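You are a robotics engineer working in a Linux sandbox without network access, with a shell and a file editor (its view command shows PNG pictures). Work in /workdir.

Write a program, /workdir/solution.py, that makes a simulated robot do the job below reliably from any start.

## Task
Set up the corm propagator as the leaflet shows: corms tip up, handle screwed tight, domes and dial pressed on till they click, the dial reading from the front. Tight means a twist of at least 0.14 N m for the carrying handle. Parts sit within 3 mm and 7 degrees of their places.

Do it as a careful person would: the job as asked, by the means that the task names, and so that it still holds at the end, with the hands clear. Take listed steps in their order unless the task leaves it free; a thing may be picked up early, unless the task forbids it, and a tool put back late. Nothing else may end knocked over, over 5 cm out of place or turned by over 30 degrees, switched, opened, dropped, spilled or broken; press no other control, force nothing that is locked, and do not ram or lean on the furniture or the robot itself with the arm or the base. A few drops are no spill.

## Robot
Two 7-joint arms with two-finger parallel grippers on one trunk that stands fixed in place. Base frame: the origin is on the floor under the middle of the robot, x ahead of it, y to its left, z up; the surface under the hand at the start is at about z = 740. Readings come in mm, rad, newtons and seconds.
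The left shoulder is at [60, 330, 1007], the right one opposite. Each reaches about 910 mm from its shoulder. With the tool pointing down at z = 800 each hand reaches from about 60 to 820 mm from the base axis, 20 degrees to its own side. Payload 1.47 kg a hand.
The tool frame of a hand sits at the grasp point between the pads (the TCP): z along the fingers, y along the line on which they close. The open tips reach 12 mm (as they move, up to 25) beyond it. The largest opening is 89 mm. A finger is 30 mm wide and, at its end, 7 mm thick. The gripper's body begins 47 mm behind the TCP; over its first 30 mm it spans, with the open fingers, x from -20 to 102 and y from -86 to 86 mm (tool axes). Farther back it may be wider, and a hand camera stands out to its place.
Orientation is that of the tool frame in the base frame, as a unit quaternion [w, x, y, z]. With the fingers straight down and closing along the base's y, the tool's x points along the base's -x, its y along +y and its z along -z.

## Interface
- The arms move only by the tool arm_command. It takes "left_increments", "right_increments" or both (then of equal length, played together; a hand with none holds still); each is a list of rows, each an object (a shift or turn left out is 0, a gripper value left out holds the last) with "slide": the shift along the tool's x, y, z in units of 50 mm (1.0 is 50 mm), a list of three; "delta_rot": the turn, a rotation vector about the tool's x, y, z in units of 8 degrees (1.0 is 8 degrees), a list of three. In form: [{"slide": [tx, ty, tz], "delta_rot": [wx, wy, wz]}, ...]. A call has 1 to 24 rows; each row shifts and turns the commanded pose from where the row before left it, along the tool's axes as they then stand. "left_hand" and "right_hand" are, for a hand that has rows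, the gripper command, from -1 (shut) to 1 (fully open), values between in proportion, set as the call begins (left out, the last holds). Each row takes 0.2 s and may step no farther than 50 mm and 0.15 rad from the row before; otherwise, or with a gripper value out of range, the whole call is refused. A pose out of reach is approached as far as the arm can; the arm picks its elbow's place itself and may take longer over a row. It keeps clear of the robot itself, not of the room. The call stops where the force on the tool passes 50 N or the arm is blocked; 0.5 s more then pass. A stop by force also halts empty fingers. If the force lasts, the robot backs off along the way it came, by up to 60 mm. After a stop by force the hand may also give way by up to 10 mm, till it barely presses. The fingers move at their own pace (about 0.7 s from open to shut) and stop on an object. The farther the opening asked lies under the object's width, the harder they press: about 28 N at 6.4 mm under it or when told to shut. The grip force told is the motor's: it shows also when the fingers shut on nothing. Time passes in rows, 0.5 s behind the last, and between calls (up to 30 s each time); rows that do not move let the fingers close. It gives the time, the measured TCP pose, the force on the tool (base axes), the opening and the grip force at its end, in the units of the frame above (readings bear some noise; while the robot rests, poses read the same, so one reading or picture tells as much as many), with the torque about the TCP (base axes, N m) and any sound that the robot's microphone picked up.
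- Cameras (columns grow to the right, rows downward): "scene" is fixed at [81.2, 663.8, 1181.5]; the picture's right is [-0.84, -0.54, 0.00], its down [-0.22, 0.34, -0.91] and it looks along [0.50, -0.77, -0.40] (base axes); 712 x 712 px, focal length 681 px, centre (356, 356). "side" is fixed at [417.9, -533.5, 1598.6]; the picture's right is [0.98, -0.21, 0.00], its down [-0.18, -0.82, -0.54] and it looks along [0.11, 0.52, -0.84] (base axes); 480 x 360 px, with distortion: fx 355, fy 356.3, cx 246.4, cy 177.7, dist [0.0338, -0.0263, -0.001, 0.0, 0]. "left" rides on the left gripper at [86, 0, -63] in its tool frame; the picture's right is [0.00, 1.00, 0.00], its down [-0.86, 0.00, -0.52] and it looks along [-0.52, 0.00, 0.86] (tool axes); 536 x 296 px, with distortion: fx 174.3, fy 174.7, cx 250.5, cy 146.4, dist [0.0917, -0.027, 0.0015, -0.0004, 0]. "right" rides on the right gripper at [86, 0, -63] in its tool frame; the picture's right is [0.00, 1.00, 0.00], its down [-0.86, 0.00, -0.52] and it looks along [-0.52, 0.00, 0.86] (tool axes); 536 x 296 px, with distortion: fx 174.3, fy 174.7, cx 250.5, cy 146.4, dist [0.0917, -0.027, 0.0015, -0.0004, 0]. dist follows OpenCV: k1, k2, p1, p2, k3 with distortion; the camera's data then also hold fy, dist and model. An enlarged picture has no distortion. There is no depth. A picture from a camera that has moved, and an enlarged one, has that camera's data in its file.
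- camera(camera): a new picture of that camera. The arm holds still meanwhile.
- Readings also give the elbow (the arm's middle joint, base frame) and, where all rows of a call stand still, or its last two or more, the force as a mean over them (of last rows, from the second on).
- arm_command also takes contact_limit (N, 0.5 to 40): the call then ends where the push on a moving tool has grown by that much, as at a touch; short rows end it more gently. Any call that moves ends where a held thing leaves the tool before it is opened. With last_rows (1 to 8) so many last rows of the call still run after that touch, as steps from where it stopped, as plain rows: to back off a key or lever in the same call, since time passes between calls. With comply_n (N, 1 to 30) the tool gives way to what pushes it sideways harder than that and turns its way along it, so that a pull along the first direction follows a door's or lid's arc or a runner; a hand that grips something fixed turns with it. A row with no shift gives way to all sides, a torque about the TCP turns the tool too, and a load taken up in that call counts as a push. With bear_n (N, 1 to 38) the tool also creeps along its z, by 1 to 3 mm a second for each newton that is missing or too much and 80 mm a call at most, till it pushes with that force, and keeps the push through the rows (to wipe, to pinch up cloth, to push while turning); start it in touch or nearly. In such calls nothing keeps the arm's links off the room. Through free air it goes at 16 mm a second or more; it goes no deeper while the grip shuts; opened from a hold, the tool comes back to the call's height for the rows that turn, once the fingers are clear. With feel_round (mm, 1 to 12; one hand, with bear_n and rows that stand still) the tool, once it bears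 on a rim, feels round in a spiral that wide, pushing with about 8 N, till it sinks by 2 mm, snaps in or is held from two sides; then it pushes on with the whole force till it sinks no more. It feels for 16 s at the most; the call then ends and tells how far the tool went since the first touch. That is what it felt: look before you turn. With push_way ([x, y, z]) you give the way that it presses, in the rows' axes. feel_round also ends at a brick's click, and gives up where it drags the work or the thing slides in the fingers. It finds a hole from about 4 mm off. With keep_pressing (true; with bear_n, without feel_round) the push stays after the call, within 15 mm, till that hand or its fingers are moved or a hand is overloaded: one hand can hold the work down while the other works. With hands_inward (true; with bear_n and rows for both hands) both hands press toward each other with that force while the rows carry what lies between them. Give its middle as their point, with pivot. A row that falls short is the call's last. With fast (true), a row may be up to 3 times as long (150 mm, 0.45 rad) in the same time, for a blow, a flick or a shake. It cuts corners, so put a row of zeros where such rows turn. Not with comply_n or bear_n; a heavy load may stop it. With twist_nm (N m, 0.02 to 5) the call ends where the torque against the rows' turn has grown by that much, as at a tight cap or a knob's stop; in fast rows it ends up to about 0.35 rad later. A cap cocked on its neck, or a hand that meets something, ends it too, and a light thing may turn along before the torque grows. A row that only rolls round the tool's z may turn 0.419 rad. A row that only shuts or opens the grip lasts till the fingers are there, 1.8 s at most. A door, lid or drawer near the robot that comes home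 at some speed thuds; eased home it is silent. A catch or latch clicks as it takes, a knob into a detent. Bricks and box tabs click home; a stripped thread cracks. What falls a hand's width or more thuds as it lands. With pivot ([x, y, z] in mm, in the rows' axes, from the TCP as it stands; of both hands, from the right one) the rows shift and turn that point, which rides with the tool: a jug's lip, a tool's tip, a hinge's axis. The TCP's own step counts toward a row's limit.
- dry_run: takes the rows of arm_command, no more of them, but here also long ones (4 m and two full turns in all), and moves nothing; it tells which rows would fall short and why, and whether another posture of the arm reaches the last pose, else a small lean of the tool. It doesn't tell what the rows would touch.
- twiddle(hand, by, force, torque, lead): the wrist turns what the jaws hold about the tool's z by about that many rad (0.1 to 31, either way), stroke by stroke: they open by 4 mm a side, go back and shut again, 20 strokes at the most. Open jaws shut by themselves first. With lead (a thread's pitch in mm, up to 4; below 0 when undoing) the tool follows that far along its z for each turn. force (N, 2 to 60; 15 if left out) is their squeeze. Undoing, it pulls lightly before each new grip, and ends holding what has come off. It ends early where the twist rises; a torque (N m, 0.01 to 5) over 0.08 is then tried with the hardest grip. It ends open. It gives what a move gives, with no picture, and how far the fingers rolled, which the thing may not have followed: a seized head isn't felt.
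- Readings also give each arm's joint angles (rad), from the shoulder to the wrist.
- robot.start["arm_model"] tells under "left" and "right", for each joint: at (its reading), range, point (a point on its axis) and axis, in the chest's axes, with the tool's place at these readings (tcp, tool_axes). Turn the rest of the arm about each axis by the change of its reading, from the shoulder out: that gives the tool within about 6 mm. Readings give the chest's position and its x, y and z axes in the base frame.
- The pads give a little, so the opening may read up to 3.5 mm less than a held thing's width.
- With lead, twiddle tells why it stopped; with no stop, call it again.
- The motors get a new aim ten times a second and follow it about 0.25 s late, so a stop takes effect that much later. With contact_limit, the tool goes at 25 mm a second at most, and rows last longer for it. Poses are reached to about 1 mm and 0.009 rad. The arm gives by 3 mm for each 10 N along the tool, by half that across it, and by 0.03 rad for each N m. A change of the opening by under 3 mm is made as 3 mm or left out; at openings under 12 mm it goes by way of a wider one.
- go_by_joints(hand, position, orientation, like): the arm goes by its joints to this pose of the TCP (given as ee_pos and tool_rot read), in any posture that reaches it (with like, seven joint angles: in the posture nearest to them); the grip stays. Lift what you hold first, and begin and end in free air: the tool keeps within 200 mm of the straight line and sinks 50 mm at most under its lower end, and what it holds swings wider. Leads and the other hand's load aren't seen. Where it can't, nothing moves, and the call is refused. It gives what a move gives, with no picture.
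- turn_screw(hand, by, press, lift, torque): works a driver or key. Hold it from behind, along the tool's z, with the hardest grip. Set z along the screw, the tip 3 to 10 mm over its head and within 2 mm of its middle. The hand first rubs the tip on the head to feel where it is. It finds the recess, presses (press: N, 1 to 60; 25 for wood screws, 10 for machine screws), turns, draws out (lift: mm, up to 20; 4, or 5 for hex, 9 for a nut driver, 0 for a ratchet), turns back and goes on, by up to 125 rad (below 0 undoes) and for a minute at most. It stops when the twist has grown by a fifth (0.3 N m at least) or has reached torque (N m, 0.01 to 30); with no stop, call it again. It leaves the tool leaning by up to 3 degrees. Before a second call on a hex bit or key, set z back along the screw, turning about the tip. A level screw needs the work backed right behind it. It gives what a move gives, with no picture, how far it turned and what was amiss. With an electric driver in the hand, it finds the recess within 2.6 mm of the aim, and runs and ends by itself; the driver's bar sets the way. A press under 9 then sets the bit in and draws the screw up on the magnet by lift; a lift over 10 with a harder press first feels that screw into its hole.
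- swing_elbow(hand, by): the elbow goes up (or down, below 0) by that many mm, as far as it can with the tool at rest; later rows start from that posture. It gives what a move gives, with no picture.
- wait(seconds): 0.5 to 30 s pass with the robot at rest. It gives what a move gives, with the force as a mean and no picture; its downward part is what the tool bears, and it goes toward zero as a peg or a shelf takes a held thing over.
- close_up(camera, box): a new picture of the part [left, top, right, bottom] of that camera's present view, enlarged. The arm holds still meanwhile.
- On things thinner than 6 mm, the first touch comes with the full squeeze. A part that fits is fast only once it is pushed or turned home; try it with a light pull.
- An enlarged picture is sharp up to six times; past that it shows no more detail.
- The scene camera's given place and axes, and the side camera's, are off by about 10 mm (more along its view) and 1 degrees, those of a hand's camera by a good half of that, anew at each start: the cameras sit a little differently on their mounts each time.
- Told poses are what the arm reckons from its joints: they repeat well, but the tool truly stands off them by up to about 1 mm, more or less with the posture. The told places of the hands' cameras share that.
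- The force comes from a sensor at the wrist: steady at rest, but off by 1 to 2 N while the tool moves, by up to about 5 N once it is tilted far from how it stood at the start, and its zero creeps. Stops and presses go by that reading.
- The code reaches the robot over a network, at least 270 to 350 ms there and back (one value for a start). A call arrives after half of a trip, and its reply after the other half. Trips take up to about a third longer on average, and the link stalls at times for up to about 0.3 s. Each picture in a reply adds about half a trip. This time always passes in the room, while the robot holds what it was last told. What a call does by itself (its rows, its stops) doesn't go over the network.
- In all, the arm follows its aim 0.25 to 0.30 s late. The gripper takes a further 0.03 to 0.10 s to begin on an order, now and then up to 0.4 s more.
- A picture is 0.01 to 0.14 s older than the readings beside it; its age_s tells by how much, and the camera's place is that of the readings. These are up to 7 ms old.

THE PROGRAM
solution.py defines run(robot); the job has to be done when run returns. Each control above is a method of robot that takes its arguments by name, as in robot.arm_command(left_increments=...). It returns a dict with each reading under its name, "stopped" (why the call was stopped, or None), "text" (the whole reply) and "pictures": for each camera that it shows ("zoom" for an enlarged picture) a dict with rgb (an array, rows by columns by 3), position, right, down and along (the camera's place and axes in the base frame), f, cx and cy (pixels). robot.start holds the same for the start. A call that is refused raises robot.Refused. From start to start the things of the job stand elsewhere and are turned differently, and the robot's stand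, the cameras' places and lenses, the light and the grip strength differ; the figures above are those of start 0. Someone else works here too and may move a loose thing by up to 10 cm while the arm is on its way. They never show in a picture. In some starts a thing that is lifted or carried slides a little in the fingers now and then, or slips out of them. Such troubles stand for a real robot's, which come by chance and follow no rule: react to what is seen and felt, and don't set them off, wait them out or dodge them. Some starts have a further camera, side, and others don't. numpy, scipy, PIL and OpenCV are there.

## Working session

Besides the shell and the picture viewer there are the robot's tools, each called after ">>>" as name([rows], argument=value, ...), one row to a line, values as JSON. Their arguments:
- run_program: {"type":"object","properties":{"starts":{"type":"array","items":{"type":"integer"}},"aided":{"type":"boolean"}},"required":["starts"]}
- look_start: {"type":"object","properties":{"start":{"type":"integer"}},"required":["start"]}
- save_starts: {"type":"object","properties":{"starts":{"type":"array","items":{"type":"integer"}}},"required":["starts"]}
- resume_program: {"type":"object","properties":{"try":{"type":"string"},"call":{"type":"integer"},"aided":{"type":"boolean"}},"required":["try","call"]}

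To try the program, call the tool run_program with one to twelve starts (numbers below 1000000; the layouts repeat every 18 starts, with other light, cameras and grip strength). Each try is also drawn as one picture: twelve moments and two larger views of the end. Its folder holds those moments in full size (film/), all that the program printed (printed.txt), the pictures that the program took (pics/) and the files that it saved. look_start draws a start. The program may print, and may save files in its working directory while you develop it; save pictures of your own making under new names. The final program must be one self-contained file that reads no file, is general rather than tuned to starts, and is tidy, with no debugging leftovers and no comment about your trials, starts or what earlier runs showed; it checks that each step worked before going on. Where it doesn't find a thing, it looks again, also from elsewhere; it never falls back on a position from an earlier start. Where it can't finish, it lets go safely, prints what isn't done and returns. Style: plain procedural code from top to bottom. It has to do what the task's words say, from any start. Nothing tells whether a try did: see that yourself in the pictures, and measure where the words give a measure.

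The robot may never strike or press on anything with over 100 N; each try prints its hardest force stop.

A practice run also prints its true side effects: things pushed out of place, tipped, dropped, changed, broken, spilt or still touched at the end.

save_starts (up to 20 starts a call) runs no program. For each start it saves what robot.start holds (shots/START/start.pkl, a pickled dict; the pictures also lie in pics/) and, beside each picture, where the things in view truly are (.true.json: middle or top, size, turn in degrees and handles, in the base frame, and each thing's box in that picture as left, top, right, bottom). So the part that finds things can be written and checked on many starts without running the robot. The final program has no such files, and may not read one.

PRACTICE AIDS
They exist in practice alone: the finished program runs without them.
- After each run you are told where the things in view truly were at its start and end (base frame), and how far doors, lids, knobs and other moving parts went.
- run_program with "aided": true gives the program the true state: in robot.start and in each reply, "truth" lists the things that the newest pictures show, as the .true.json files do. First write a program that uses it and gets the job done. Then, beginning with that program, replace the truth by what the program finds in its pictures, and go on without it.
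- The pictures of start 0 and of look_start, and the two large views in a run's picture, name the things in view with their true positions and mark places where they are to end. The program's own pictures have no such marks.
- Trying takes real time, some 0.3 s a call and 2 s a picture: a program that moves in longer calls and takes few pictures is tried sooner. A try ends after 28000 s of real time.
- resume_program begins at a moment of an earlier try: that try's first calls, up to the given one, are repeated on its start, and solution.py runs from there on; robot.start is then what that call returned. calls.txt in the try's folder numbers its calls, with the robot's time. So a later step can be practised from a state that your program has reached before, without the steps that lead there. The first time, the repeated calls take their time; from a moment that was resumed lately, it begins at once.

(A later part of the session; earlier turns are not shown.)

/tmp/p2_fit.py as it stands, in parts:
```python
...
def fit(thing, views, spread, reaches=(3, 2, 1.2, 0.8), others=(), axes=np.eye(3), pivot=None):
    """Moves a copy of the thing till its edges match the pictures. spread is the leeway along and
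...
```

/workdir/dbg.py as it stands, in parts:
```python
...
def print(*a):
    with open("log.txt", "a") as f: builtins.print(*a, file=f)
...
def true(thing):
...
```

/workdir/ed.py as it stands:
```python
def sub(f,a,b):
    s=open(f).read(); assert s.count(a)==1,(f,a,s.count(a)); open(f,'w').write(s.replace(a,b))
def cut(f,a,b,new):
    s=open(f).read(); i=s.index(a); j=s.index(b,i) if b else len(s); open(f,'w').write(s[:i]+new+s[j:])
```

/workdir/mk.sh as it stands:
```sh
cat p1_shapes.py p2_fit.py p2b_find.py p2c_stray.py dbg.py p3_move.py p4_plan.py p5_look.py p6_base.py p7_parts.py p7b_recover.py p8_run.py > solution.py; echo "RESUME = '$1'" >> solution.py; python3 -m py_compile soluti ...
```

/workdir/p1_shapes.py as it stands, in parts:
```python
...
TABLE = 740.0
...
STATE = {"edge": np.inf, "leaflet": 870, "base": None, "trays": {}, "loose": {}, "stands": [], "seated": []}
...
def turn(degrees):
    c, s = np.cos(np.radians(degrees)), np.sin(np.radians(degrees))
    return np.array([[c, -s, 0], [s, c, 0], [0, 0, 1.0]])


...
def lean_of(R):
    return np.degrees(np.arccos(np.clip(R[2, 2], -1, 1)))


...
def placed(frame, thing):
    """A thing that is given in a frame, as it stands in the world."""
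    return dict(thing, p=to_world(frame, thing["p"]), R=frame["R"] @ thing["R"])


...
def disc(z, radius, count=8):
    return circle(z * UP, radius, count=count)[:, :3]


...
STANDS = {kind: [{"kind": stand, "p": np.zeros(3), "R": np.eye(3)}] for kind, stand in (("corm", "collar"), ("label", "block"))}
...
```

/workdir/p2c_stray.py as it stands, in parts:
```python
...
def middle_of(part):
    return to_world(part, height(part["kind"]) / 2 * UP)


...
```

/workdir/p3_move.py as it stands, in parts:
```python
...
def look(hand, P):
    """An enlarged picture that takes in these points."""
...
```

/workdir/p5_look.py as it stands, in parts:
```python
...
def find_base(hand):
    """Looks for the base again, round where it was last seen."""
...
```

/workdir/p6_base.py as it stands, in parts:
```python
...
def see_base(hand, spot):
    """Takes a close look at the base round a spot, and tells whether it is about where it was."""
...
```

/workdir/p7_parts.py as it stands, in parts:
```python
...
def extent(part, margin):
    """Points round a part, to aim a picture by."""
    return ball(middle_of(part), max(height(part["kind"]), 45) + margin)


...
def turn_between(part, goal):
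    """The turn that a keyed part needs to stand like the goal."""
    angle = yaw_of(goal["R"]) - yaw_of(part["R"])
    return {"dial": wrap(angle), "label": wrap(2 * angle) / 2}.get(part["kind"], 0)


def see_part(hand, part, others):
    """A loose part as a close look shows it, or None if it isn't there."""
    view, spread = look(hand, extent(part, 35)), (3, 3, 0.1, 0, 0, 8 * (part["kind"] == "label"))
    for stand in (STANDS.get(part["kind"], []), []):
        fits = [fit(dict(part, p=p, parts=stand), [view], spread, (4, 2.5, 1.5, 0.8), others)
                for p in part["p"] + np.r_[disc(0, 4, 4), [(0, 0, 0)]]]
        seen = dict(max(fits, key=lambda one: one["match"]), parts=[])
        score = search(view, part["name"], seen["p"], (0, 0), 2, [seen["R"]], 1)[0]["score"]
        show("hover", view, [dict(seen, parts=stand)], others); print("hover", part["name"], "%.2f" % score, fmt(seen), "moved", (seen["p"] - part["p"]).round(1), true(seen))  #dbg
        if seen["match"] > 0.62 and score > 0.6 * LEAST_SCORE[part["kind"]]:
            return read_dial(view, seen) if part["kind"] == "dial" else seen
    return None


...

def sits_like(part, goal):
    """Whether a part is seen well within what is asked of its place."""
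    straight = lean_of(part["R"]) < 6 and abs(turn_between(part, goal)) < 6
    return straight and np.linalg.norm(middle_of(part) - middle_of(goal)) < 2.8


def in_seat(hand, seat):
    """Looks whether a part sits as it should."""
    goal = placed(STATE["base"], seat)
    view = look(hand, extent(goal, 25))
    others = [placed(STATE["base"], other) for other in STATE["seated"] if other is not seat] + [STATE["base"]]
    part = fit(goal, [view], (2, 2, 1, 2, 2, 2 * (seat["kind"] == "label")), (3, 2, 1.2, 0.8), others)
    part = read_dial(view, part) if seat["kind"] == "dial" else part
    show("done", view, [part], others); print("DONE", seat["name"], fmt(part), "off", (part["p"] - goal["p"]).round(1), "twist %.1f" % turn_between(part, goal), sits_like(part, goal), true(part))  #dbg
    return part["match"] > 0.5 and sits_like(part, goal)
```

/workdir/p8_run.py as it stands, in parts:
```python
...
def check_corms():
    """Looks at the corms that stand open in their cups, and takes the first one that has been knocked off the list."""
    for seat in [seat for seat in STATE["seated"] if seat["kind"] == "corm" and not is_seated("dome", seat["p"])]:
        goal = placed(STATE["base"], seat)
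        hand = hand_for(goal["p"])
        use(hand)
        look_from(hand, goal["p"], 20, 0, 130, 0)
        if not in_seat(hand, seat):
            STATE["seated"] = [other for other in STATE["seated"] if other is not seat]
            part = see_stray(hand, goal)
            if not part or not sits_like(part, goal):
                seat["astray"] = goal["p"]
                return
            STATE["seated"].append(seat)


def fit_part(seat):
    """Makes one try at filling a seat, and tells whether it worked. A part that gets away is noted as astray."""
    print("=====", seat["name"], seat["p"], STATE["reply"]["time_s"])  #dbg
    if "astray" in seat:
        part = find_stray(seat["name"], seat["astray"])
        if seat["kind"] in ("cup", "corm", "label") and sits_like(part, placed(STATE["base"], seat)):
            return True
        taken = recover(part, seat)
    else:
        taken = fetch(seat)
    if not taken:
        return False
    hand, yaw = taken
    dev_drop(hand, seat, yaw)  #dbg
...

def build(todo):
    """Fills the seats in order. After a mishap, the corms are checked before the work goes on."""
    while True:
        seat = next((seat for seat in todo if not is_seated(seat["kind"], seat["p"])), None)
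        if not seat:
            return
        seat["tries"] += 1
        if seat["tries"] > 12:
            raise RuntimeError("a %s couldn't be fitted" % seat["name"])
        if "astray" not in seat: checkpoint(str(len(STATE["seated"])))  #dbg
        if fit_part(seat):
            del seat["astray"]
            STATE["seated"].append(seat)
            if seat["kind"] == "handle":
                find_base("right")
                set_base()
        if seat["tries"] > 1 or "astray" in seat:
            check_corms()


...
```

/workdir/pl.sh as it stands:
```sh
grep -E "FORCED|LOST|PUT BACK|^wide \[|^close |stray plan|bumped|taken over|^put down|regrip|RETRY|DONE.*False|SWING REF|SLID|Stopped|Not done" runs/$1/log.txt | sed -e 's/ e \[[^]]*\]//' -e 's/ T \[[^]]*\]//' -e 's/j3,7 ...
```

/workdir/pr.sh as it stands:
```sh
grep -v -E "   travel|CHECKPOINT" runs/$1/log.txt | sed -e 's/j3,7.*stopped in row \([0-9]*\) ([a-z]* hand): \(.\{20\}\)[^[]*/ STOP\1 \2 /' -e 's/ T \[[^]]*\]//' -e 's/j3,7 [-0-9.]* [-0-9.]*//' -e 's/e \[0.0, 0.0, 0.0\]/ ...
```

>>> run_program(starts=[46,47,48,49,50,51])

```text
start 46: the program ran to its end; ended at 1605 s after 767 calls; force stops 0; side effects: none; picture: runs/046_start46/film.png
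truly, at the start (base frame, mm): propagator base middle [630.0, 9.0, 756.0], turned 87.0 degrees; green cup middle [623.0, 360.0, 762.0], turned -94.0 degrees; dark corm middle [533.0, 399.0, 761.0], turned -94.0 degrees; black corm label middle [510.0, -185.0, 769.0], turned -90.0 degrees; green cup middle [617.0, 270.0, 762.0], turned -94.0 degrees; pale corm middle [530.0, 347.0, 761.0], turned -94.0 degrees; white corm label middle [553.0, -185.0, 769.0], turned -90.0 degrees; green cup middle [705.0, 354.0, 762.0], turned -94.0 degrees; dark corm middle [523.0, 243.0, 761.0], turned -94.0 degrees; black corm label middle [510.0, -250.0, 769.0], turned -90.0 degrees; green cup middle [700.0, 264.0, 762.0], turned -94.0 degrees; pale corm middle [526.0, 295.0, 761.0], turned -94.0 degrees; white corm label middle [553.0, -250.0, 769.0], turned -90.0 degrees; clear dome middle [627.0, -215.0, 770.0], turned -90.0 degrees; clear dome middle [627.0, -305.0, 770.0], turned -90.0 degrees; clear dome middle [710.0, -215.0, 770.0], turned -90.0 degrees
truly, at the end (base frame, mm): propagator base middle [560.0, -1.0, 756.0], turned -91.0 degrees; green cup middle [532.0, -45.0, 774.0], turned -76.0 degrees; dark corm middle [535.0, 45.0, 798.0], turned -52.0 degrees; black corm label middle [534.0, 100.0, 781.0], turned -91.0 degrees; green cup middle [616.0, -46.0, 774.0], turned 15.0 degrees; pale corm middle [615.0, -46.0, 798.0], turned -15.0 degrees; white corm label middle [531.0, -100.0, 781.0], turned -91.0 degrees; green cup middle [534.0, 45.0, 774.0], turned -35.0 degrees; dark corm middle [617.0, 43.0, 798.0], turned 64.0 degrees; black corm label middle [619.0, 98.0, 781.0], turned -91.0 degrees; green cup middle [618.0, 43.0, 774.0], turned 115.0 degrees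; pale corm middle [532.0, -45.0, 798.0], turned -124.0 degrees; white corm label middle [614.0, -102.0, 781.0], turned -91.0 degrees; clear dome middle [616.0, -46.0, 812.0], turned -81.0 degrees; clear dome middle [534.0, 45.0, 812.0], turned -71.0 degrees; clear dome middle [618.0, 43.0, 812.0], turned -61.0 degrees

start 47: the program ran to its end; ended at 1280 s after 595 calls; force stops 0; side effects: none; picture: runs/046_start47/film.png
truly, at the start (base frame, mm): propagator base middle [722.0, 34.0, 756.0], turned -83.0 degrees; green cup middle [677.0, 365.0, 762.0], turned -90.0 degrees; dark corm middle [585.0, 398.0, 761.0], turned -90.0 degrees; black corm label middle [560.0, -185.0, 769.0], turned -90.0 degrees; green cup middle [677.0, 275.0, 762.0], turned -90.0 degrees; pale corm middle [585.0, 346.0, 761.0], turned -90.0 degrees; white corm label middle [603.0, -185.0, 769.0], turned -90.0 degrees; green cup middle [760.0, 365.0, 762.0], turned -90.0 degrees; dark corm middle [585.0, 242.0, 761.0], turned -90.0 degrees; black corm label middle [560.0, -250.0, 769.0], turned -90.0 degrees; green cup middle [746.0, 227.0, 762.0], turned -91.0 degrees; pale corm middle [585.0, 294.0, 761.0], turned -90.0 degrees; white corm label middle [603.0, -250.0, 769.0], turned -90.0 degrees; clear dome middle [677.0, -215.0, 770.0], turned -90.0 degrees; clear dome middle [677.0, -305.0, 770.0], turned -90.0 degrees; clear dome middle [760.0, -215.0, 770.0], turned -90.0 degrees
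truly, at the end (base frame, mm): propagator base middle [578.0, 4.0, 756.0], turned -89.0 degrees; green cup middle [635.0, 51.0, 774.0], turned 110.0 degrees; dark corm middle [550.0, 51.0, 798.0], turned -57.0 degrees; black corm label middle [547.0, 103.0, 781.0], turned -89.0 degrees; green cup middle [636.0, -39.0, 774.0], turned 22.0 degrees; pale corm middle [636.0, -38.0, 798.0], turned -25.0 degrees; white corm label middle [552.0, -97.0, 781.0], turned -89.0 degrees; green cup middle [550.0, 50.0, 774.0], turned 159.0 degrees; dark corm middle [635.0, 50.0, 798.0], turned 68.0 degrees; black corm label middle [632.0, 105.0, 781.0], turned -89.0 degrees; green cup middle [552.0, -41.0, 774.0], turned -53.0 degrees; pale corm middle [553.0, -40.0, 798.0], turned -138.0 degrees; white corm label middle [636.0, -95.0, 781.0], turned -89.0 degrees; clear dome middle [635.0, 51.0, 812.0], turned -60.0 degrees; clear dome middle [636.0, -39.0, 812.0], turned -68.0 degrees; clear dome middle [550.0, 50.0, 812.0], turned -75.0 degrees

start 48: the program ran to its end; ended at 1214 s after 580 calls; force stops 0; side effects: none; picture: runs/046_start48/film.png
truly, at the start (base frame, mm): propagator base middle [656.0, 66.0, 756.0], turned -93.0 degrees; green cup middle [619.0, 422.0, 762.0], turned -84.0 degrees; dark corm middle [524.0, 445.0, 761.0], turned -84.0 degrees; black corm label middle [510.0, -135.0, 769.0], turned -90.0 degrees; green cup middle [628.0, 332.0, 762.0], turned -84.0 degrees; pale corm middle [529.0, 394.0, 761.0], turned -84.0 degrees; white corm label middle [553.0, -135.0, 769.0], turned -90.0 degrees; green cup middle [701.0, 430.0, 762.0], turned -84.0 degrees; dark corm middle [539.0, 290.0, 761.0], turned -84.0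 degrees; black corm label middle [510.0, -200.0, 769.0], turned -90.0 degrees; green cup middle [708.0, 317.0, 762.0], turned 99.0 degrees; pale corm middle [534.0, 342.0, 761.0], turned -84.0 degrees; white corm label middle [553.0, -200.0, 769.0], turned -90.0 degrees; clear dome middle [627.0, -165.0, 770.0], turned -90.0 degrees; clear dome middle [627.0, -255.0, 770.0], turned -90.0 degrees; clear dome middle [710.0, -165.0, 770.0], turned -90.0 degrees
truly, at the end (base frame, mm): propagator base middle [562.0, 49.0, 756.0], turned -89.0 degrees; green cup middle [618.0, 96.0, 774.0], turned 107.0 degrees; dark corm middle [618.0, 95.0, 798.0], turned 47.0 degrees; black corm label middle [616.0, 150.0, 781.0], turned -89.0 degrees; green cup middle [620.0, 6.0, 774.0], turned 8.0 degrees; pale corm middle [537.0, 4.0, 798.0], turned -134.0 degrees; white corm label middle [621.0, -49.0, 781.0], turned -89.0 degrees; green cup middle [534.0, 94.0, 774.0], turned -33.0 degrees; dark corm middle [534.0, 95.0, 798.0], turned -4.0 degrees; black corm label middle [532.0, 148.0, 781.0], turned -89.0 degrees; green cup middle [536.0, 4.0, 774.0], turned 119.0 degrees; pale corm middle [619.0, 6.0, 798.0], turned -2.0 degrees; white corm label middle [536.0, -51.0, 781.0], turned -89.0 degrees; clear dome middle [618.0, 96.0, 812.0], turned -69.0 degrees; clear dome middle [534.0, 94.0, 812.0], turned -80.0 degrees; clear dome middle [536.0, 4.0, 812.0], turned -59.0 degrees

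start 49: the program ran to its end; ended at 1303 s after 604 calls; force stops 0; side effects: none; picture: runs/046_start49/film.png
truly, at the start (base frame, mm): propagator base middle [640.0, 84.0, 756.0], turned -98.0 degrees; green cup middle [626.0, 409.0, 762.0], turned -88.0 degrees; dark corm middle [533.0, 440.0, 761.0], turned -88.0 degrees; black corm label middle [510.0, -135.0, 769.0], turned -90.0 degrees; green cup middle [625.0, 296.0, 762.0], turned 114.0 degrees; pale corm middle [535.0, 388.0, 761.0], turned -88.0 degrees; white corm label middle [553.0, -135.0, 769.0], turned -90.0 degrees; green cup middle [709.0, 412.0, 762.0], turned -88.0 degrees; dark corm middle [538.0, 284.0, 761.0], turned -88.0 degrees; black corm label middle [510.0, -200.0, 769.0], turned -90.0 degrees; green cup middle [733.0, 338.0, 762.0], turned -112.0 degrees; pale corm middle [536.0, 336.0, 761.0], turned -88.0 degrees; white corm label middle [553.0, -200.0, 769.0], turned -90.0 degrees; clear dome middle [627.0, -165.0, 770.0], turned -90.0 degrees; clear dome middle [627.0, -255.0, 770.0], turned -90.0 degrees; clear dome middle [710.0, -165.0, 770.0], turned -90.0 degrees
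truly, at the end (base frame, mm): propagator base middle [565.0, 46.0, 756.0], turned -89.0 degrees; green cup middle [623.0, 3.0, 774.0], turned -8.0 degrees; dark corm middle [621.0, 91.0, 798.0], turned 43.0 degrees; black corm label middle [621.0, 147.0, 781.0], turned -89.0 degrees; green cup middle [539.0, 1.0, 774.0], turned 115.0 degrees; pale corm middle [539.0, 1.0, 798.0], turned -137.0 degrees; white corm label middle [623.0, -53.0, 781.0], turned -89.0 degrees; green cup middle [621.0, 91.0, 774.0], turned 92.0 degrees; dark corm middle [538.0, 91.0, 798.0], turned -50.0 degrees; black corm label middle [535.0, 145.0, 781.0], turned -89.0 degrees; green cup middle [538.0, 91.0, 774.0], turned 138.0 degrees; pale corm middle [623.0, 3.0, 798.0], turned -7.0 degrees; white corm label middle [538.0, -55.0, 781.0], turned -89.0 degrees; clear dome middle [621.0, 91.0, 812.0], turned -68.0 degrees; clear dome middle [538.0, 91.0, 812.0], turned -80.0 degrees; clear dome middle [539.0, 1.0, 812.0], turned -59.0 degrees

start 50: the program ran to its end; ended at 1249 s after 588 calls; force stops 0; side effects: none; picture: runs/046_start50/film.png
truly, at the start (base frame, mm): propagator base middle [619.0, -29.0, 756.0], turned 79.0 degrees; green cup middle [567.0, 319.0, 762.0], turned -86.0 degrees; dark corm middle [473.0, 345.0, 761.0], turned -86.0 degrees; black corm label middle [460.0, -235.0, 769.0], turned -90.0 degrees; green cup middle [565.0, 252.0, 762.0], turned 89.0 degrees; pale corm middle [477.0, 293.0, 761.0], turned -86.0 degrees; white corm label middle [503.0, -235.0, 769.0], turned -90.0 degrees; green cup middle [650.0, 325.0, 762.0], turned -86.0 degrees; dark corm middle [485.0, 189.0, 761.0], turned -86.0 degrees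; black corm label middle [460.0, -300.0, 769.0], turned -90.0 degrees; green cup middle [680.0, 187.0, 762.0], turned 28.0 degrees; pale corm middle [481.0, 241.0, 761.0], turned -86.0 degrees; white corm label middle [503.0, -300.0, 769.0], turned -90.0 degrees; clear dome middle [564.0, -275.0, 770.0], turned -123.0 degrees; clear dome middle [577.0, -355.0, 770.0], turned -90.0 degrees; clear dome middle [660.0, -265.0, 770.0], turned -90.0 degrees
truly, at the end (base frame, mm): propagator base middle [539.0, -1.0, 756.0], turned -91.0 degrees; green cup middle [596.0, 43.0, 774.0], turned 84.0 degrees; dark corm middle [513.0, 45.0, 798.0], turned -56.0 degrees; black corm label middle [513.0, 99.0, 781.0], turned -90.0 degrees; green cup middle [512.0, -45.0, 774.0], turned 120.0 degrees; pale corm middle [596.0, -46.0, 798.0], turned 3.0 degrees; white corm label middle [511.0, -100.0, 781.0], turned -91.0 degrees; green cup middle [596.0, -46.0, 774.0], turned 3.0 degrees; dark corm middle [596.0, 43.0, 798.0], turned -157.0 degrees; black corm label middle [597.0, 98.0, 781.0], turned -90.0 degrees; green cup middle [513.0, 45.0, 774.0], turned -71.0 degrees; pale corm middle [512.0, -45.0, 798.0], turned -85.0 degrees; white corm label middle [594.0, -102.0, 781.0], turned -91.0 degrees; clear dome middle [596.0, -46.0, 812.0], turned -114.0 degrees; clear dome middle [513.0, 45.0, 812.0], turned -70.0 degrees; clear dome middle [596.0, 43.0, 812.0], turned -61.0 degrees

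start 51: the program ran to its end; ended at 1258 s after 588 calls; force stops 0; side effects: none; picture: runs/046_start51/film.png
truly, at the start (base frame, mm): propagator base middle [646.0, -34.0, 756.0], turned -93.0 degrees; green cup middle [625.0, 310.0, 762.0], turned -85.0 degrees; dark corm middle [531.0, 335.0, 761.0], turned -85.0 degrees; black corm label middle [510.0, -235.0, 769.0], turned -90.0 degrees; green cup middle [633.0, 220.0, 762.0], turned -85.0 degrees; pale corm middle [536.0, 283.0, 761.0], turned -85.0 degrees; white corm label middle [553.0, -235.0, 769.0], turned -90.0 degrees; green cup middle [708.0, 317.0, 762.0], turned -85.0 degrees; dark corm middle [545.0, 179.0, 761.0], turned -85.0 degrees; black corm label middle [510.0, -300.0, 769.0], turned -90.0 degrees; green cup middle [720.0, 186.0, 762.0], turned 118.0 degrees; pale corm middle [540.0, 231.0, 761.0], turned -85.0 degrees; white corm label middle [553.0, -300.0, 769.0], turned -90.0 degrees; clear dome middle [627.0, -265.0, 770.0], turned -90.0 degrees; clear dome middle [627.0, -355.0, 770.0], turned -90.0 degrees; clear dome middle [710.0, -265.0, 770.0], turned -90.0 degrees
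truly, at the end (base frame, mm): propagator base middle [562.0, -10.0, 756.0], turned -91.0 degrees; green cup middle [534.0, -55.0, 774.0], turned -66.0 degrees; dark corm middle [536.0, 36.0, 798.0], turned -63.0 degrees; black corm label middle [536.0, 91.0, 781.0], turned -91.0 degrees; green cup middle [619.0, -56.0, 774.0], turned 24.0 degrees; pale corm middle [619.0, -56.0, 798.0], turned 13.0 degrees; white corm label middle [533.0, -109.0, 781.0], turned -92.0 degrees; green cup middle [620.0, 34.0, 774.0], turned 114.0 degrees; dark corm middle [619.0, 34.0, 798.0], turned 64.0 degrees; black corm label middle [621.0, 88.0, 781.0], turned -91.0 degrees; green cup middle [536.0, 36.0, 774.0], turned 88.0 degrees; pale corm middle [534.0, -55.0, 798.0], turned -86.0 degrees; white corm label middle [615.0, -111.0, 781.0], turned -91.0 degrees; clear dome middle [619.0, -56.0, 812.0], turned -82.0 degrees; clear dome middle [536.0, 36.0, 812.0], turned -71.0 degrees; clear dome middle [620.0, 34.0, 812.0], turned -61.0 degrees
```

```bash
cd /workdir; ls runs/046_start46 | grep -v "^d[0-9]" | tr '\n' ' '; echo; for s in 46 47 48 49 50 51; do echo == $s; sh pl.sh 046_start$s 150 30 | grep -v ^wide; grep -E "^DONE dial|twiddle" runs/046_start$s/log.txt | sed -e 's/.*twist/twist/' -e 's/.*j3,7//' | cut -c1-150; done
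```

```text
calls.txt cp_0.pkl cp_1.pkl cp_10.pkl cp_11.pkl cp_12.pkl cp_13.pkl cp_14.pkl cp_15.pkl cp_16.pkl cp_17.pkl cp_2.pkl cp_3.pkl cp_4.pkl cp_5.pkl cp_6.pkl cp_7.pkl cp_8.pkl cp_9.pkl film film.png log.txt pics printed.txt solution.py trace.txt 
== 46
carried cup [616.55, 41.98, 777.06] lean 0.64 match 1.00/178 SLID [-1.  -0.   1.7] 
carried cup [532.37, 45.8, 778.47] lean 0.35 match 0.99/190 SLID [-1.2  0.2  1.6] 
LOST dark corm [556. 110. 802.]
DONE pale corm corm [534.48, -45.44, 778.71] lean 0.35 match 1.00/48 off [ 2.8 -0.2  0.4] twist 0.0 False 
close corm [533.95, -44.83, 780.71] lean 1.80 match 0.94/133 score 0.31 
close corm [533.97, -45.56, 780.66] lean 0.87 match 0.98/134 score 0.32 
stray plan {way: top, yaw: 7.1, tilt: 0.9, slant: 0, width: 15.7, hand: left, merit: 22.5, room: 3.8}
close corm [551.2, 149.97, 747.64] lean 86.08 match 0.95/178 score 0.51 
stray plan width: 16, way: side, yaw: 32.3, tilt: 1.1, slant: -85, hand: left, merit: 11.9, room: 4.1}
close corm [559.5, 78.79, 947.86] lean 1.75 match 0.86/146 score 0.25 
stray plan {way: top, yaw: -91.4, tilt: -11.5, slant: -10, width: 15.7, hand: right, merit: 18.3, room: 2.0}
   taken over 1066.3 [558.8, 76.7, 986.7] F [-0.5, -0.1, 1.6] gap 15.5 28.0 
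 -0.309 1.801  ['fingers rolled: 12.008', 'strokes: 5']
twist at the wrist rose to the torque asked for']
twist -0.2 True 
== 47
RETRY x1
carried cup [546.4, 48.74, 782.38] lean 2.81 match 0.89/171 SLID [-0.3 -1.7 -0.8] 
carried dome [553.2, -39.65, 828.0] lean 0.20 match 0.78/176 SLID [0.3 0.  2.4] 
 -0.312 1.812  ['fingers rolled: 12.008', 'strokes: 5']
twist at the wrist rose to the torque asked for']
twist -1.5 True 
== 48
carried cup [617.18, 4.45, 781.95] lean 2.47 match 0.97/163 SLID [-0.4  1.9 -0.8] 
carried cup [532.69, 94.19, 783.15] lean 3.48 match 0.96/174 SLID [-0.   2.2 -0.9] 
 -0.288 1.805  ['fingers rolled: 12.008', 'strokes: 5']
twist at the wrist rose to the torque asked for']
twist -0.6 True 
== 49
   bumped 15.3 1240.6 [550, -199.4, 817.8] F [0.3, 0.9, 3.2] gap 16.4 0.2 
 -0.288 1.796  ['fingers rolled: 12.008', 'strokes: 5']
twist at the wrist rose to the torque asked for']
twist -0.9 True 
== 50
 -0.323 1.812  ['fingers rolled: 12.008', 'strokes: 5']
twist at the wrist rose to the torque asked for']
twist -1.6 True 
== 51
 -0.297 1.808  ['fingers rolled: 12.008', 'strokes: 5']
twist at the wrist rose to the torque asked for']
twist -0.5 True 
```

View /workdir/runs/046_start46/film.png

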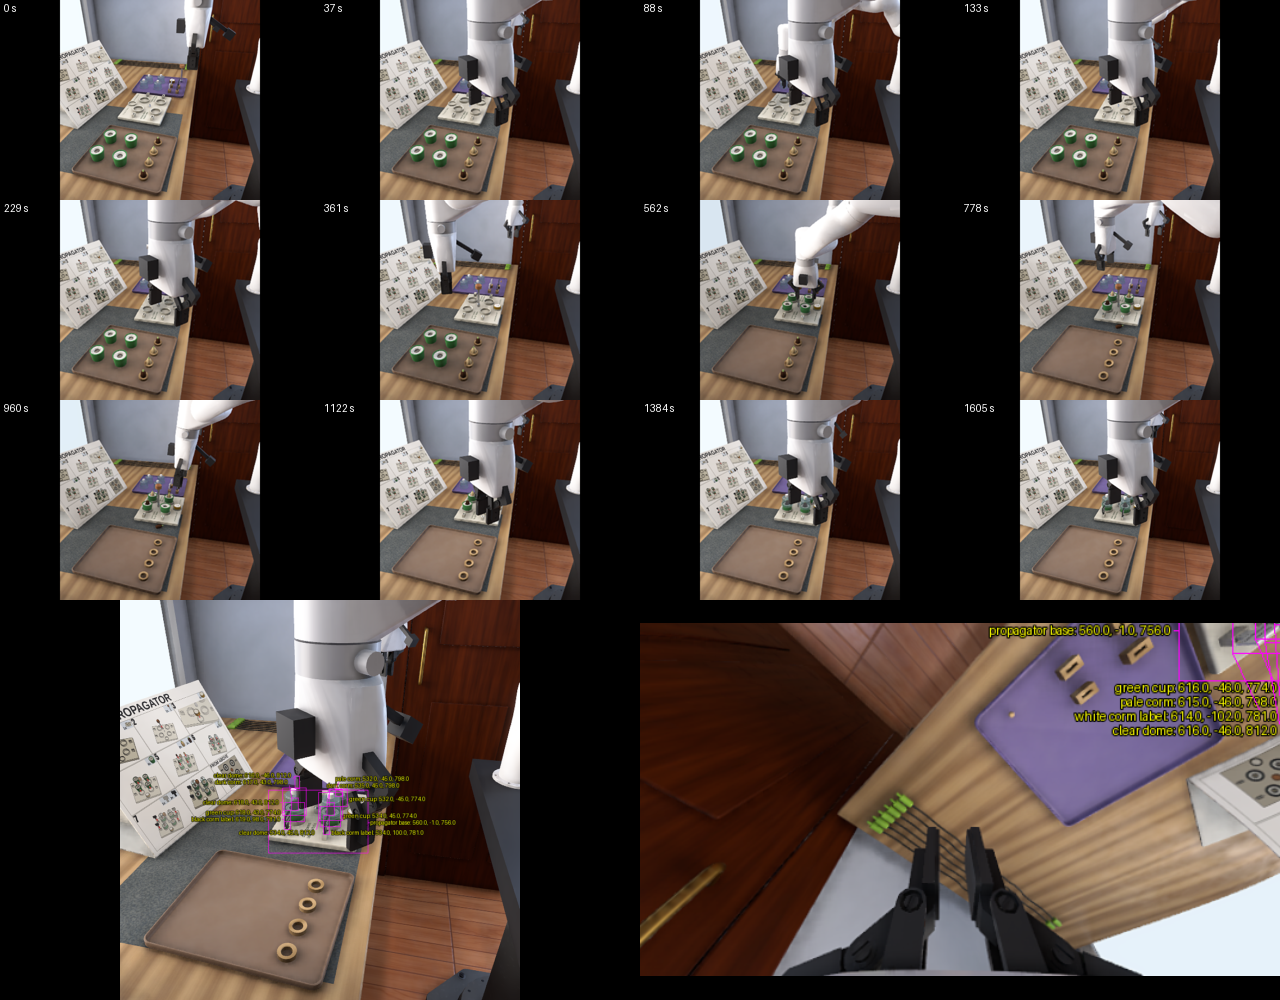

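```bash
cd /workdir; sh pr.sh 046_start46 | grep -n -B14 -A22 "LOST dark" | grep -v -E "swing|route" | cut -c1-170; echo; for s in 46 47 48 49 50 51; do grep "^see base" runs/046_start$s/log.txt | sed -e 's/.*\[[-0-9.]*, [-0-9.]*, \([-0-9.]*\)\].*/\1/' | tr '\n' ' '; echo; done
```

```text
129-hover pale corm 0.72 corm [525.16, 294.2, 743.98] yaw -90.00 lean 0.00 match 1.00/84 moved [-0.1 -0.4 -0. ] 
130-   shut 685.6 [525.1, 294.6, 782.1] e [-0.1, 0.4, 0.6] yaw 60.0 F [0.0, 0.6, 1.0] gap 15.2 27.5   []
132-see base [574.69, -1.21, 737.35] yaw -91.25 lean 0.00 match 0.85/780 moved [ 1.6  0.6 -0.3]
133-carried corm [529.88, -46.54, 801.75] yaw -131.10 lean 0.12 match 0.95/42  [-0.  -0.2 -0.2] 
134-near cup [531.91, -45.12, 753.46] yaw -91.25 lean 0.00 match 1.00/138 off [0.2 0.2 0.1] 
135-   lower [ 0.4 -0.3 -0.9] 708.2 [532.6, -45.2, 818.2]  yaw 18.6 F [-0.3, 0.5, 2.0] gap 15.2 28.1  STOP13 the force on the too []
136-DONE pale corm corm [533.01, -44.57, 778.73] yaw -91.25 lean 0.89 match 0.97/41 off [1.3 0.7 0.4] twist 0.0 True 
137-===== dark corm [-45. -42.  41.] 713.4
139-plan corm 24.8 ('left', array([533., 398., 744.]), array([60.,  0., 99.]))
140-hover dark corm 0.87 corm [532.17, 397.8, 743.98] yaw -90.00 lean 0.00 match 1.00/84 moved [-0.5 -0.  -0. ] 
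141-   shut 740.2 [532.1, 397.7, 782.0] e [-0.1, -0.1, 0.5] yaw 60.0 F [-0.1, 0.7, 1.5] gap 15.2 27.4   []
143:LOST dark corm [556. 110. 802.]
146-DONE pale corm corm [616.51, -46.63, 778.56] yaw -91.25 lean 0.24 match 1.00/41 off [0.8 0.5 0.2] twist 0.0 True 
149-DONE dark corm corm [616.39, 41.72, 778.34] yaw -91.25 lean 0.22 match 0.93/42 off [-1.3 -1.2 -0. ] twist 0.0 True 
152-DONE pale corm corm [534.48, -45.44, 778.71] yaw -91.25 lean 0.35 match 1.00/48 off [ 2.8 -0.2  0.4] twist 0.0 False 
154-close corm [533.95, -44.83, 780.71] yaw -74.91 lean 1.80 match 0.94/133 score 0.31 
155-===== pale corm [ 45. -42.  41.] 802.3
158-wide [([534.0, -46.0, 798.0], 1, 0.2, 0.82), ([539.0, -45.0, 794.0], 98, 0.12, 0.75), ([539.0, -49.0, 794.0], 96, 0.1, 0.77)]
161-close corm [533.97, -45.56, 780.66] yaw -79.58 lean 0.87 match 0.98/134 score 0.32 
162-stray plan {'way': 'top', 'p': [533.4, -45.6, 818.1], 'yaw': 7.1, 'tilt': 0.9, 'slant': 0, 'spin': -86.7, 'width': 15.7, 'gap': 28, 'spare': 1, 'skew': 0.0, 'goal_yaw
165-   shut 882.9 [534.7, -45.6, 817.6] e [1.3, 0.0, -0.5] yaw 7.1 F [0.7, 0.4, 1.7] gap 15.2 27.5   []

738.58 738.92 738.68 737.99 738.14 737.75 738.41 738.09 737.61 737.35 737.36 738.55 738.47 739.54 738.71 739.36 738.92 739.87 739.21 738.93 
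738.93 739.05 738.99 739.21 739.21 738.82 739.28 739.1 739.05 738.98 739.11 739.37 738.89 739.71 739.51 740.05 738.94 739.17 738.8 738.6 
738.9 739.23 739.32 739.25 738.97 739.3 739.21 738.22 738.82 738.89 739.83 738.89 739.41 739.13 739.89 739.88 739.26 739.35 739.68 
737.55 739.25 738.35 738.28 739.19 739.17 738.68 739.34 739.55 739.12 739.05 739.61 738.07 738.81 738.15 739.18 739.57 739.94 738.89 739.04 
737.81 738.5 738.52 738.34 739.43 739.77 740.29 739.96 740.39 738.71 739.94 740.22 738.88 738.88 737.87 738.74 738.57 739.47 738.81 738.39 
739.13 739.42 738.59 738.72 739.73 739.37 739.48 739.63 739.81 739.71 740.01 740.54 740.06 740.29 739.94 740.96 739.57 741.02 739.74 739.22 
```

```bash
cd /workdir; sh pr.sh 046_start49 | grep -B6 -A14 "bumped" | grep -v -E "swing|route" | cut -c1-170; sh pr.sh 046_start47 | grep -B8 -A8 "RETRY" | grep -v -E "swing|route" | cut -c1-170; ls runs/046_start49/*.jpg | tail -14
```

```text
DONE black label label [533.61, 144.11, 754.58] yaw -88.42 lean 2.40 match 0.71/101 off [-2.3 -0.6 -0.3] twist -0.7 True 
===== white label [100. -42.  16.] 1215.1
plan label 21.4 ('right', array([ 551., -202.,  744.]), array([-68.,   0., -89.]))
hover white label 0.22 label [550.12, -199.78, 744.0] yaw -70.23 lean 0.00 match 0.66/195 moved [-0.7  1.9 -0. ] 
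   bumped 15.3 1240.6 [550.0, -199.4, 817.8]  yaw -70.2 F [0.3, 0.9, 3.2] gap 16.4 0.2  STOP7 the force on the too []
plan label 21.2 ('right', array([ 550., -201.,  744.]), array([-91.,   0., -89.]))
hover white label 0.84 label [552.64, -199.66, 744.0] yaw -89.94 lean 0.00 match 1.00/193 moved [2.7 0.9 0. ] 
   shut 1272.3 [553.1, -200.2, 802.9] e [0.5, -0.5, 0.4] yaw -89.9 F [0.1, 0.7, 1.7] gap 2.8 24.3   []
see base [580.13, 46.04, 739.04] yaw -89.17 lean 0.00 match 0.79/473 moved [0.6 0.6 0.1]
carried label [539.59, -55.71, 786.75] yaw -89.19 lean 1.05 match 1.00/44  [-0.7  0.2 -0.5] 
near base [580.03, 46.0, 738.96] yaw -89.17 lean 0.00 match 0.99/33 off [-0.1 -0.  -0.1] 
   lower [0.4 0.1 0.2] 1290.7 [539.8, -55.1, 815.1]  yaw -89.2 F [0.1, 0.9, 1.9] gap 2.8 25.0  STOP19 the force on the too []
DONE white label label [538.59, -54.43, 754.94] yaw -90.23 lean 0.51 match 0.72/82 off [-1.   0.1 -0.1] twist 1.1 True 
hover dial 0.86 dial [608.48, -317.27, 743.96] yaw -90.75 lean 0.00 match 0.95/135 moved [-0.5 -0.1 -0. ] 
   shut 320.1 [608.3, -317.4, 777.7] e [-0.2, -0.1, 0.8] yaw -30.3 F [-0.2, 0.1, -0.1] gap 33.7 24.6   []
see base [592.3, 4.85, 738.99] yaw -88.69 lean 0.00 match 0.92/363 moved [ 0.1  0.4 -0.2]
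carried dial [502.38, 2.23, 776.17] yaw -88.36 lean 0.67 match 0.85/114  [-0.5  0.1 -0. ] 
near base [592.37, 4.93, 738.96] yaw -88.69 lean 0.00 match 0.84/125 off [ 0.1  0.1 -0. ] 
   lower [0.6 0.  4. ] 340.7 [503.0, 2.9, 793.7]  yaw -29.0 F [-0.6, 0.0, 0.3] gap 33.7 25.0  STOP8 the force on the too []
   lower [0.5 0.  3.8] 342.4 [502.9, 2.9, 793.5]  yaw -29.0 F [-0.1, 0.2, -0.4] gap 33.7 25.1  STOP5 the force on the too []
RETRY dial 0 0
see base [592.45, 4.49, 739.21] yaw -88.68 lean 0.00 match 0.91/358 moved [ 0.2 -0.4  0.2]
carried dial [502.23, 2.3, 775.74] yaw -88.36 lean 0.80 match 0.83/114  [-0.6  0.1  0.2] 
near base [592.63, 4.63, 739.21] yaw -88.68 lean 0.00 match 0.86/118 off [ 0.2  0.1 -0. ] 
   lower [-0.2  0.1  1.4] 355.1 [502.4, 2.7, 791.1]  yaw -28.9 F [-0.5, 0.3, 0.1] gap 33.7 24.3  STOP10 the force on the too []
   lower [ 0.1 -0.  -2.4] 358.8 [502.7, 2.6, 787.3] e [0.3, -0.1, 11.6] yaw -28.9 F [-8.8, -6.8, 21.8] gap 33.7 24.4   ['heard: snap']
DONE dial dial [502.59, 2.6, 755.39] yaw -87.22 lean 0.09 match 0.98/109 off [0.1 0.2 0.2] twist -1.5 True 
===== cup [45. 42. 16.] 364.0
runs/046_start49/d100_seat.jpg
runs/046_start49/d101_done.jpg
runs/046_start49/d102_survey.jpg
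runs/046_start49/d103_hover.jpg
runs/046_start49/d104_base.jpg
runs/046_start49/d105_seat.jpg
runs/046_start49/d106_done.jpg
runs/046_start49/d107_survey.jpg
runs/046_start49/d108_hover.jpg
runs/046_start49/d109_survey.jpg
runs/046_start49/d110_hover.jpg
runs/046_start49/d111_base.jpg
runs/046_start49/d112_seat.jpg
runs/046_start49/d113_done.jpg
```

```bash
cd /workdir; python3 - <<'EOF'
import cv2, numpy as np
ims=[cv2.imread(f"runs/046_start49/{n}.jpg") for n in ("d107_survey","d108_hover","d109_survey","d110_hover")]
cv2.imwrite("v/s.png", np.vstack([np.hstack(ims[:2]),np.hstack(ims[2:])]))
EOF
cat runs/04[6]*/log.txt | grep "^hover.*label" | awk '{print $4, $(NF-8), $0}' | sed -e 's/hover.*yaw/yaw/' | cut -c1-90
```

```text
0.68 lean yaw -89.60 lean 0.00 match 0.97/178 moved [0.5 0.2 0. ] 
0.64 lean yaw -89.76 lean 0.00 match 0.99/186 moved [0.1 0.4 0. ] 
0.75 lean yaw -89.59 lean 0.00 match 0.98/187 moved [0.2 0.6 0. ] 
0.65 0.00 yaw -89.70 lean 0.00 match 0.97/185 moved [ 0.4  0.4 -0. ] 
0.70 0.00 yaw -89.37 lean 0.00 match 1.00/182 moved [ 0.9 -0.4 -0. ] 
0.80 lean yaw -89.92 lean 0.00 match 1.00/193 moved [-0.1  0.1  0. ] 
0.79 0.00 yaw -89.76 lean 0.00 match 1.00/193 moved [ 0.5 -0.1 -0. ] 
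0.80 lean yaw -89.84 lean 0.00 match 1.00/193 moved [0.3 0.4 0. ] 
0.45 0.00 yaw -90.81 lean 0.00 match 0.98/181 moved [ 2.3  0.5 -0. ] 
0.87 0.00 yaw -90.18 lean 0.00 match 1.00/180 moved [ 0.3  0.  -0. ] 
0.84 0.00 yaw -89.29 lean 0.00 match 1.00/190 moved [ 2.3 -0.1  0. ] 
0.86 lean yaw -90.07 lean 0.00 match 1.00/195 moved [-0.1  0.2  0. ] 
0.77 lean yaw -90.16 lean 0.00 match 0.95/191 moved [0.5 1.2 0. ] 
0.89 lean yaw -89.85 lean 0.00 match 1.00/188 moved [-0.   0.6  0. ] 
0.77 lean yaw -89.77 lean 0.00 match 0.98/187 moved [0.5 0.8 0. ] 
0.22 lean yaw -70.23 lean 0.00 match 0.66/195 moved [-0.7  1.9 -0. ] 
0.84 lean yaw -89.94 lean 0.00 match 1.00/193 moved [2.7 0.9 0. ] 
0.81 0.00 yaw -89.32 lean 0.00 match 1.00/181 moved [ 1.7 -0.6 -0. ] 
0.85 lean yaw -89.69 lean 0.00 match 1.00/189 moved [0.5 0.7 0. ] 
0.83 0.00 yaw -90.32 lean 0.00 match 0.99/187 moved [ 2.3  0.7 -0. ] 
0.84 lean yaw -89.94 lean 0.00 match 1.00/189 moved [0.4 0.1 0. ] 
0.69 lean yaw -89.72 lean 0.00 match 1.00/178 moved [1.5 0.6 0. ] 
0.84 lean yaw -89.95 lean 0.00 match 1.00/189 moved [0.3 0.9 0. ] 
0.79 lean yaw -89.96 lean 0.00 match 0.97/197 moved [1.4 0.5 0. ] 
0.84 lean yaw -90.24 lean 0.00 match 1.00/189 moved [-0.3  0.9  0. ] 
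```

View /workdir/v/s.png

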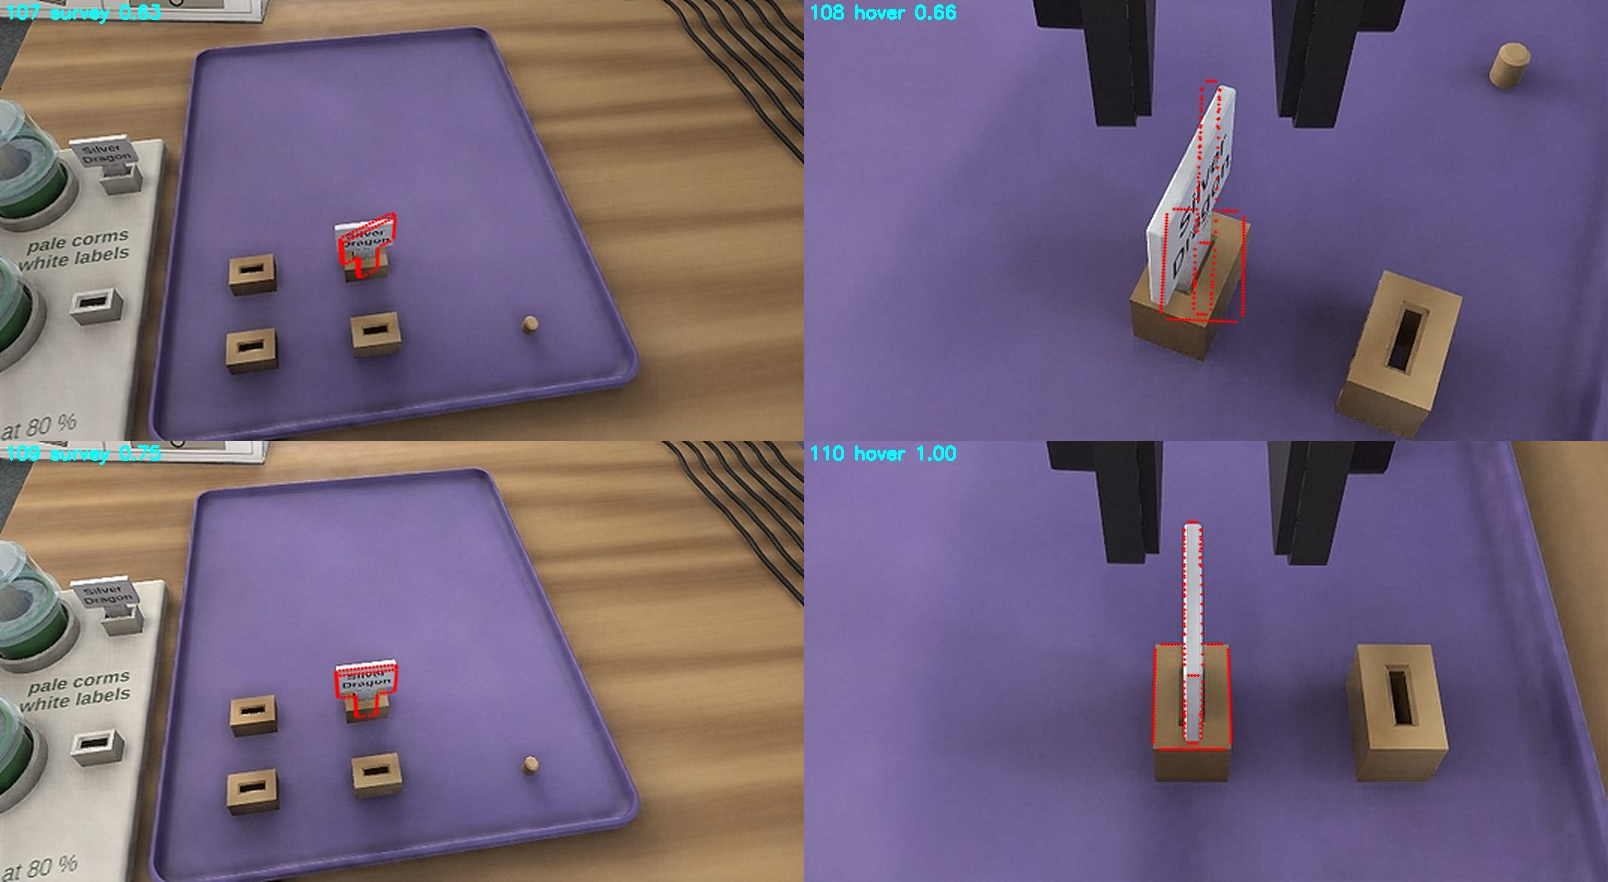

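```bash
cd /workdir; cat runs/02[7-9]*/log.txt runs/046*/log.txt | grep "^hover" | python3 -c "
import sys,re,collections
d=collections.defaultdict(list)
for l in sys.stdin:
    m=re.match(r'hover ([a-z ]+) ([0-9.]+) (\w+) .*match ([0-9.]+)/',l)
    if m: d[m[1]].append((float(m[4]),float(m[2])))
for k,v in d.items(): print(k,len(v),sorted(v)[:9])
"
cat runs/02[7-9]*/log.txt runs/046*/log.txt | grep "^DONE" | python3 -c "
import sys,re,collections,numpy as np
d=collections.defaultdict(list)
for l in sys.stdin:
    m=re.match(r'DONE .* (\w+) \[.*lean ([0-9.]+) match ([0-9.]+)/.*off \[([^\]]*)\] twist ([-0-9.]+)',l)
    if m: d[m[1]].append((float(m[2]),float(m[3]),np.linalg.norm(np.array(m[4].split(),float)),abs(float(m[5]))))
for k,v in d.items():
    v=np.array(v); print(k,len(v),'lean',np.sort(v[:,0])[-5:],'match',np.sort(v[:,1])[:5],'off',np.sort(v[:,2])[-5:].round(1),'twist',np.sort(v[:,3])[-4:])
"
```

```text
handle 32 [(0.14, 0.03), (0.14, 0.03), (0.84, 0.69), (0.87, 0.71), (0.87, 0.75), (0.88, 0.78), (0.89, 0.76), (0.9, 0.72), (0.91, 0.69)]
dial 32 [(0.06, 0.0), (0.06, 0.0), (0.91, 0.79), (0.92, 0.85), (0.94, 0.81), (0.95, 0.83), (0.95, 0.86), (0.95, 0.93), (0.95, 0.93)]
cup 126 [(0.0, 0.0), (0.0, 0.0), (0.09, 0.01), (0.09, 0.01), (0.16, 0.01), (0.16, 0.01), (0.7, 0.85), (0.79, 0.86), (0.92, 0.88)]
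pale corm 56 [(0.98, 0.54), (0.99, 0.46), (0.99, 0.48), (0.99, 0.57), (0.99, 0.6), (0.99, 0.64), (0.99, 0.65), (0.99, 0.67), (0.99, 0.67)]
dark corm 61 [(0.88, 0.85), (0.89, 0.85), (0.89, 0.85), (0.95, 0.87), (0.96, 0.84), (0.96, 0.87), (0.97, 0.69), (0.97, 0.81), (0.97, 0.85)]
dome 114 [(0.8, 0.73), (0.81, 0.72), (0.84, 0.7), (0.84, 0.71), (0.84, 0.75), (0.85, 0.68), (0.85, 0.74), (0.86, 0.63), (0.86, 0.66)]
white label 57 [(0.66, 0.22), (0.94, 0.81), (0.96, 0.77), (0.97, 0.65), (0.97, 0.65), (0.97, 0.66), (0.97, 0.68), (0.98, 0.67), (0.98, 0.69)]
black label 67 [(0.94, 0.45), (0.95, 0.52), (0.95, 0.77), (0.96, 0.82), (0.97, 0.52), (0.97, 0.66), (0.97, 0.68), (0.97, 0.79), (0.98, 0.45)]
dial 27 lean [0.29 0.32 0.33 0.35 3.74] match [0.67 0.93 0.95 0.96 0.98] off [0.9 0.9 1.  1.  2.8] twist [ 1.6  1.9  2.2 14.9]
cup 111 lean [0.39 0.39 0.39 0.42 0.44] match [0.94 0.96 0.96 0.97 0.97] off [1.3 1.3 1.3 1.5 2.1] twist [0. 0. 0. 0.]
corm 122 lean [0.94 1.02 1.03 1.58 1.97] match [0.43 0.83 0.9  0.92 0.92] off [1.5 1.6 1.7 1.8 2.8] twist [0. 0. 0. 0.]
dome 111 lean [2.5  2.52 2.55 2.67 3.13] match [0.65 0.67 0.7  0.71 0.73] off [1.9 1.9 2.1 2.3 2.3] twist [0. 0. 0. 0.]
label 111 lean [3.16 3.24 3.46 3.78 4.21] match [0.58 0.59 0.59 0.63 0.63] off [2.7 2.7 2.9 3.1 3.1] twist [1.1 1.1 2.3 2.4]
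```

```bash
cd /workdir; cat > /tmp/e1.py <<'EOF'
from ed import *
sub("p7_parts.py", '''    view, spread = look(hand, extent(part, 35)), (3, 3, 0.1, 0, 0, 8 * (part["kind"] == "label"))
    for stand in (STANDS.get(part["kind"], []), []):
        fits = [fit(dict(part, p=p, parts=stand), [view], spread, (4, 2.5, 1.5, 0.8), others)
                for p in part["p"] + np.r_[disc(0, 4, 4), [(0, 0, 0)]]]
''', '''    view, flat = look(hand, extent(part, 35)), part["kind"] == "label"
    guesses = [dict(part, p=part["p"] + shift, R=part["R"] @ turn(angle))
               for shift in np.r_[disc(0, 4, 4), [(0, 0, 0)]] for angle in ((0, -18, 18) if flat else (0,))]
    for stand in (STANDS.get(part["kind"], []), []):
        fits = [fit(dict(guess, parts=stand), [view], (3, 3, 0.1, 0, 0, 8 * flat), (4, 2.5, 1.5, 0.8), others)
                for guess in guesses]
''')
sub("p7_parts.py", '''seen["match"] > 0.62 and''', '''seen["match"] > 0.62 + 0.13 * flat and''')
cut("p7_parts.py", "def sits_like", "def in_seat", '''def stands_straight(part, goal):
    return lean_of(part["R"]) < 6 and abs(turn_between(part, goal)) < 6


def is_sunk(part, seat):
    """Whether a part that was seen from several sides stands straight and right down in its seat."""
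    goal = placed(STATE["base"], seat)
    beside, over = np.linalg.norm((part["p"] - goal["p"])[:2]), part["p"][2] - TABLE - seat["p"][2]
    return stands_straight(part, goal) and beside < 5 and abs(over) < 2.5


''')
sub("p7_parts.py", "sits_like(part, goal), true(part))", '''stands_straight(part, goal) and np.linalg.norm(middle_of(part) - middle_of(goal)) < 2.8, true(part))''')
sub("p7_parts.py", '''    return part["match"] > 0.5 and sits_like(part, goal)''', '''    return part["match"] > 0.5 and stands_straight(part, goal) and np.linalg.norm(middle_of(part) - middle_of(goal)) < 2.8''')
sub("p8_run.py", '''        if not in_seat(hand, seat):
            STATE["seated"]''', '''        if not (see_base(hand, goal["p"]) and in_seat(hand, seat)):
            STATE["seated"]''')
sub("p8_run.py", "not sits_like(part, goal)", "not is_sunk(part, seat)")
sub("p8_run.py", '''seat["kind"] in ("cup", "corm", "label") and sits_like(part, placed(STATE["base"], seat))''', '''seat["kind"] in ("cup", "corm", "label") and is_sunk(part, seat)''')
sub("p8_run.py", '''        build(todo)
''', '''        build(todo)
        find_base("right")
        print("The propagator is set up.")
''')
EOF
PYTHONPATH=. python3 /tmp/e1.py; sh mk.sh; grep -n sits_like p*.py
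```

```text
(no output)
```

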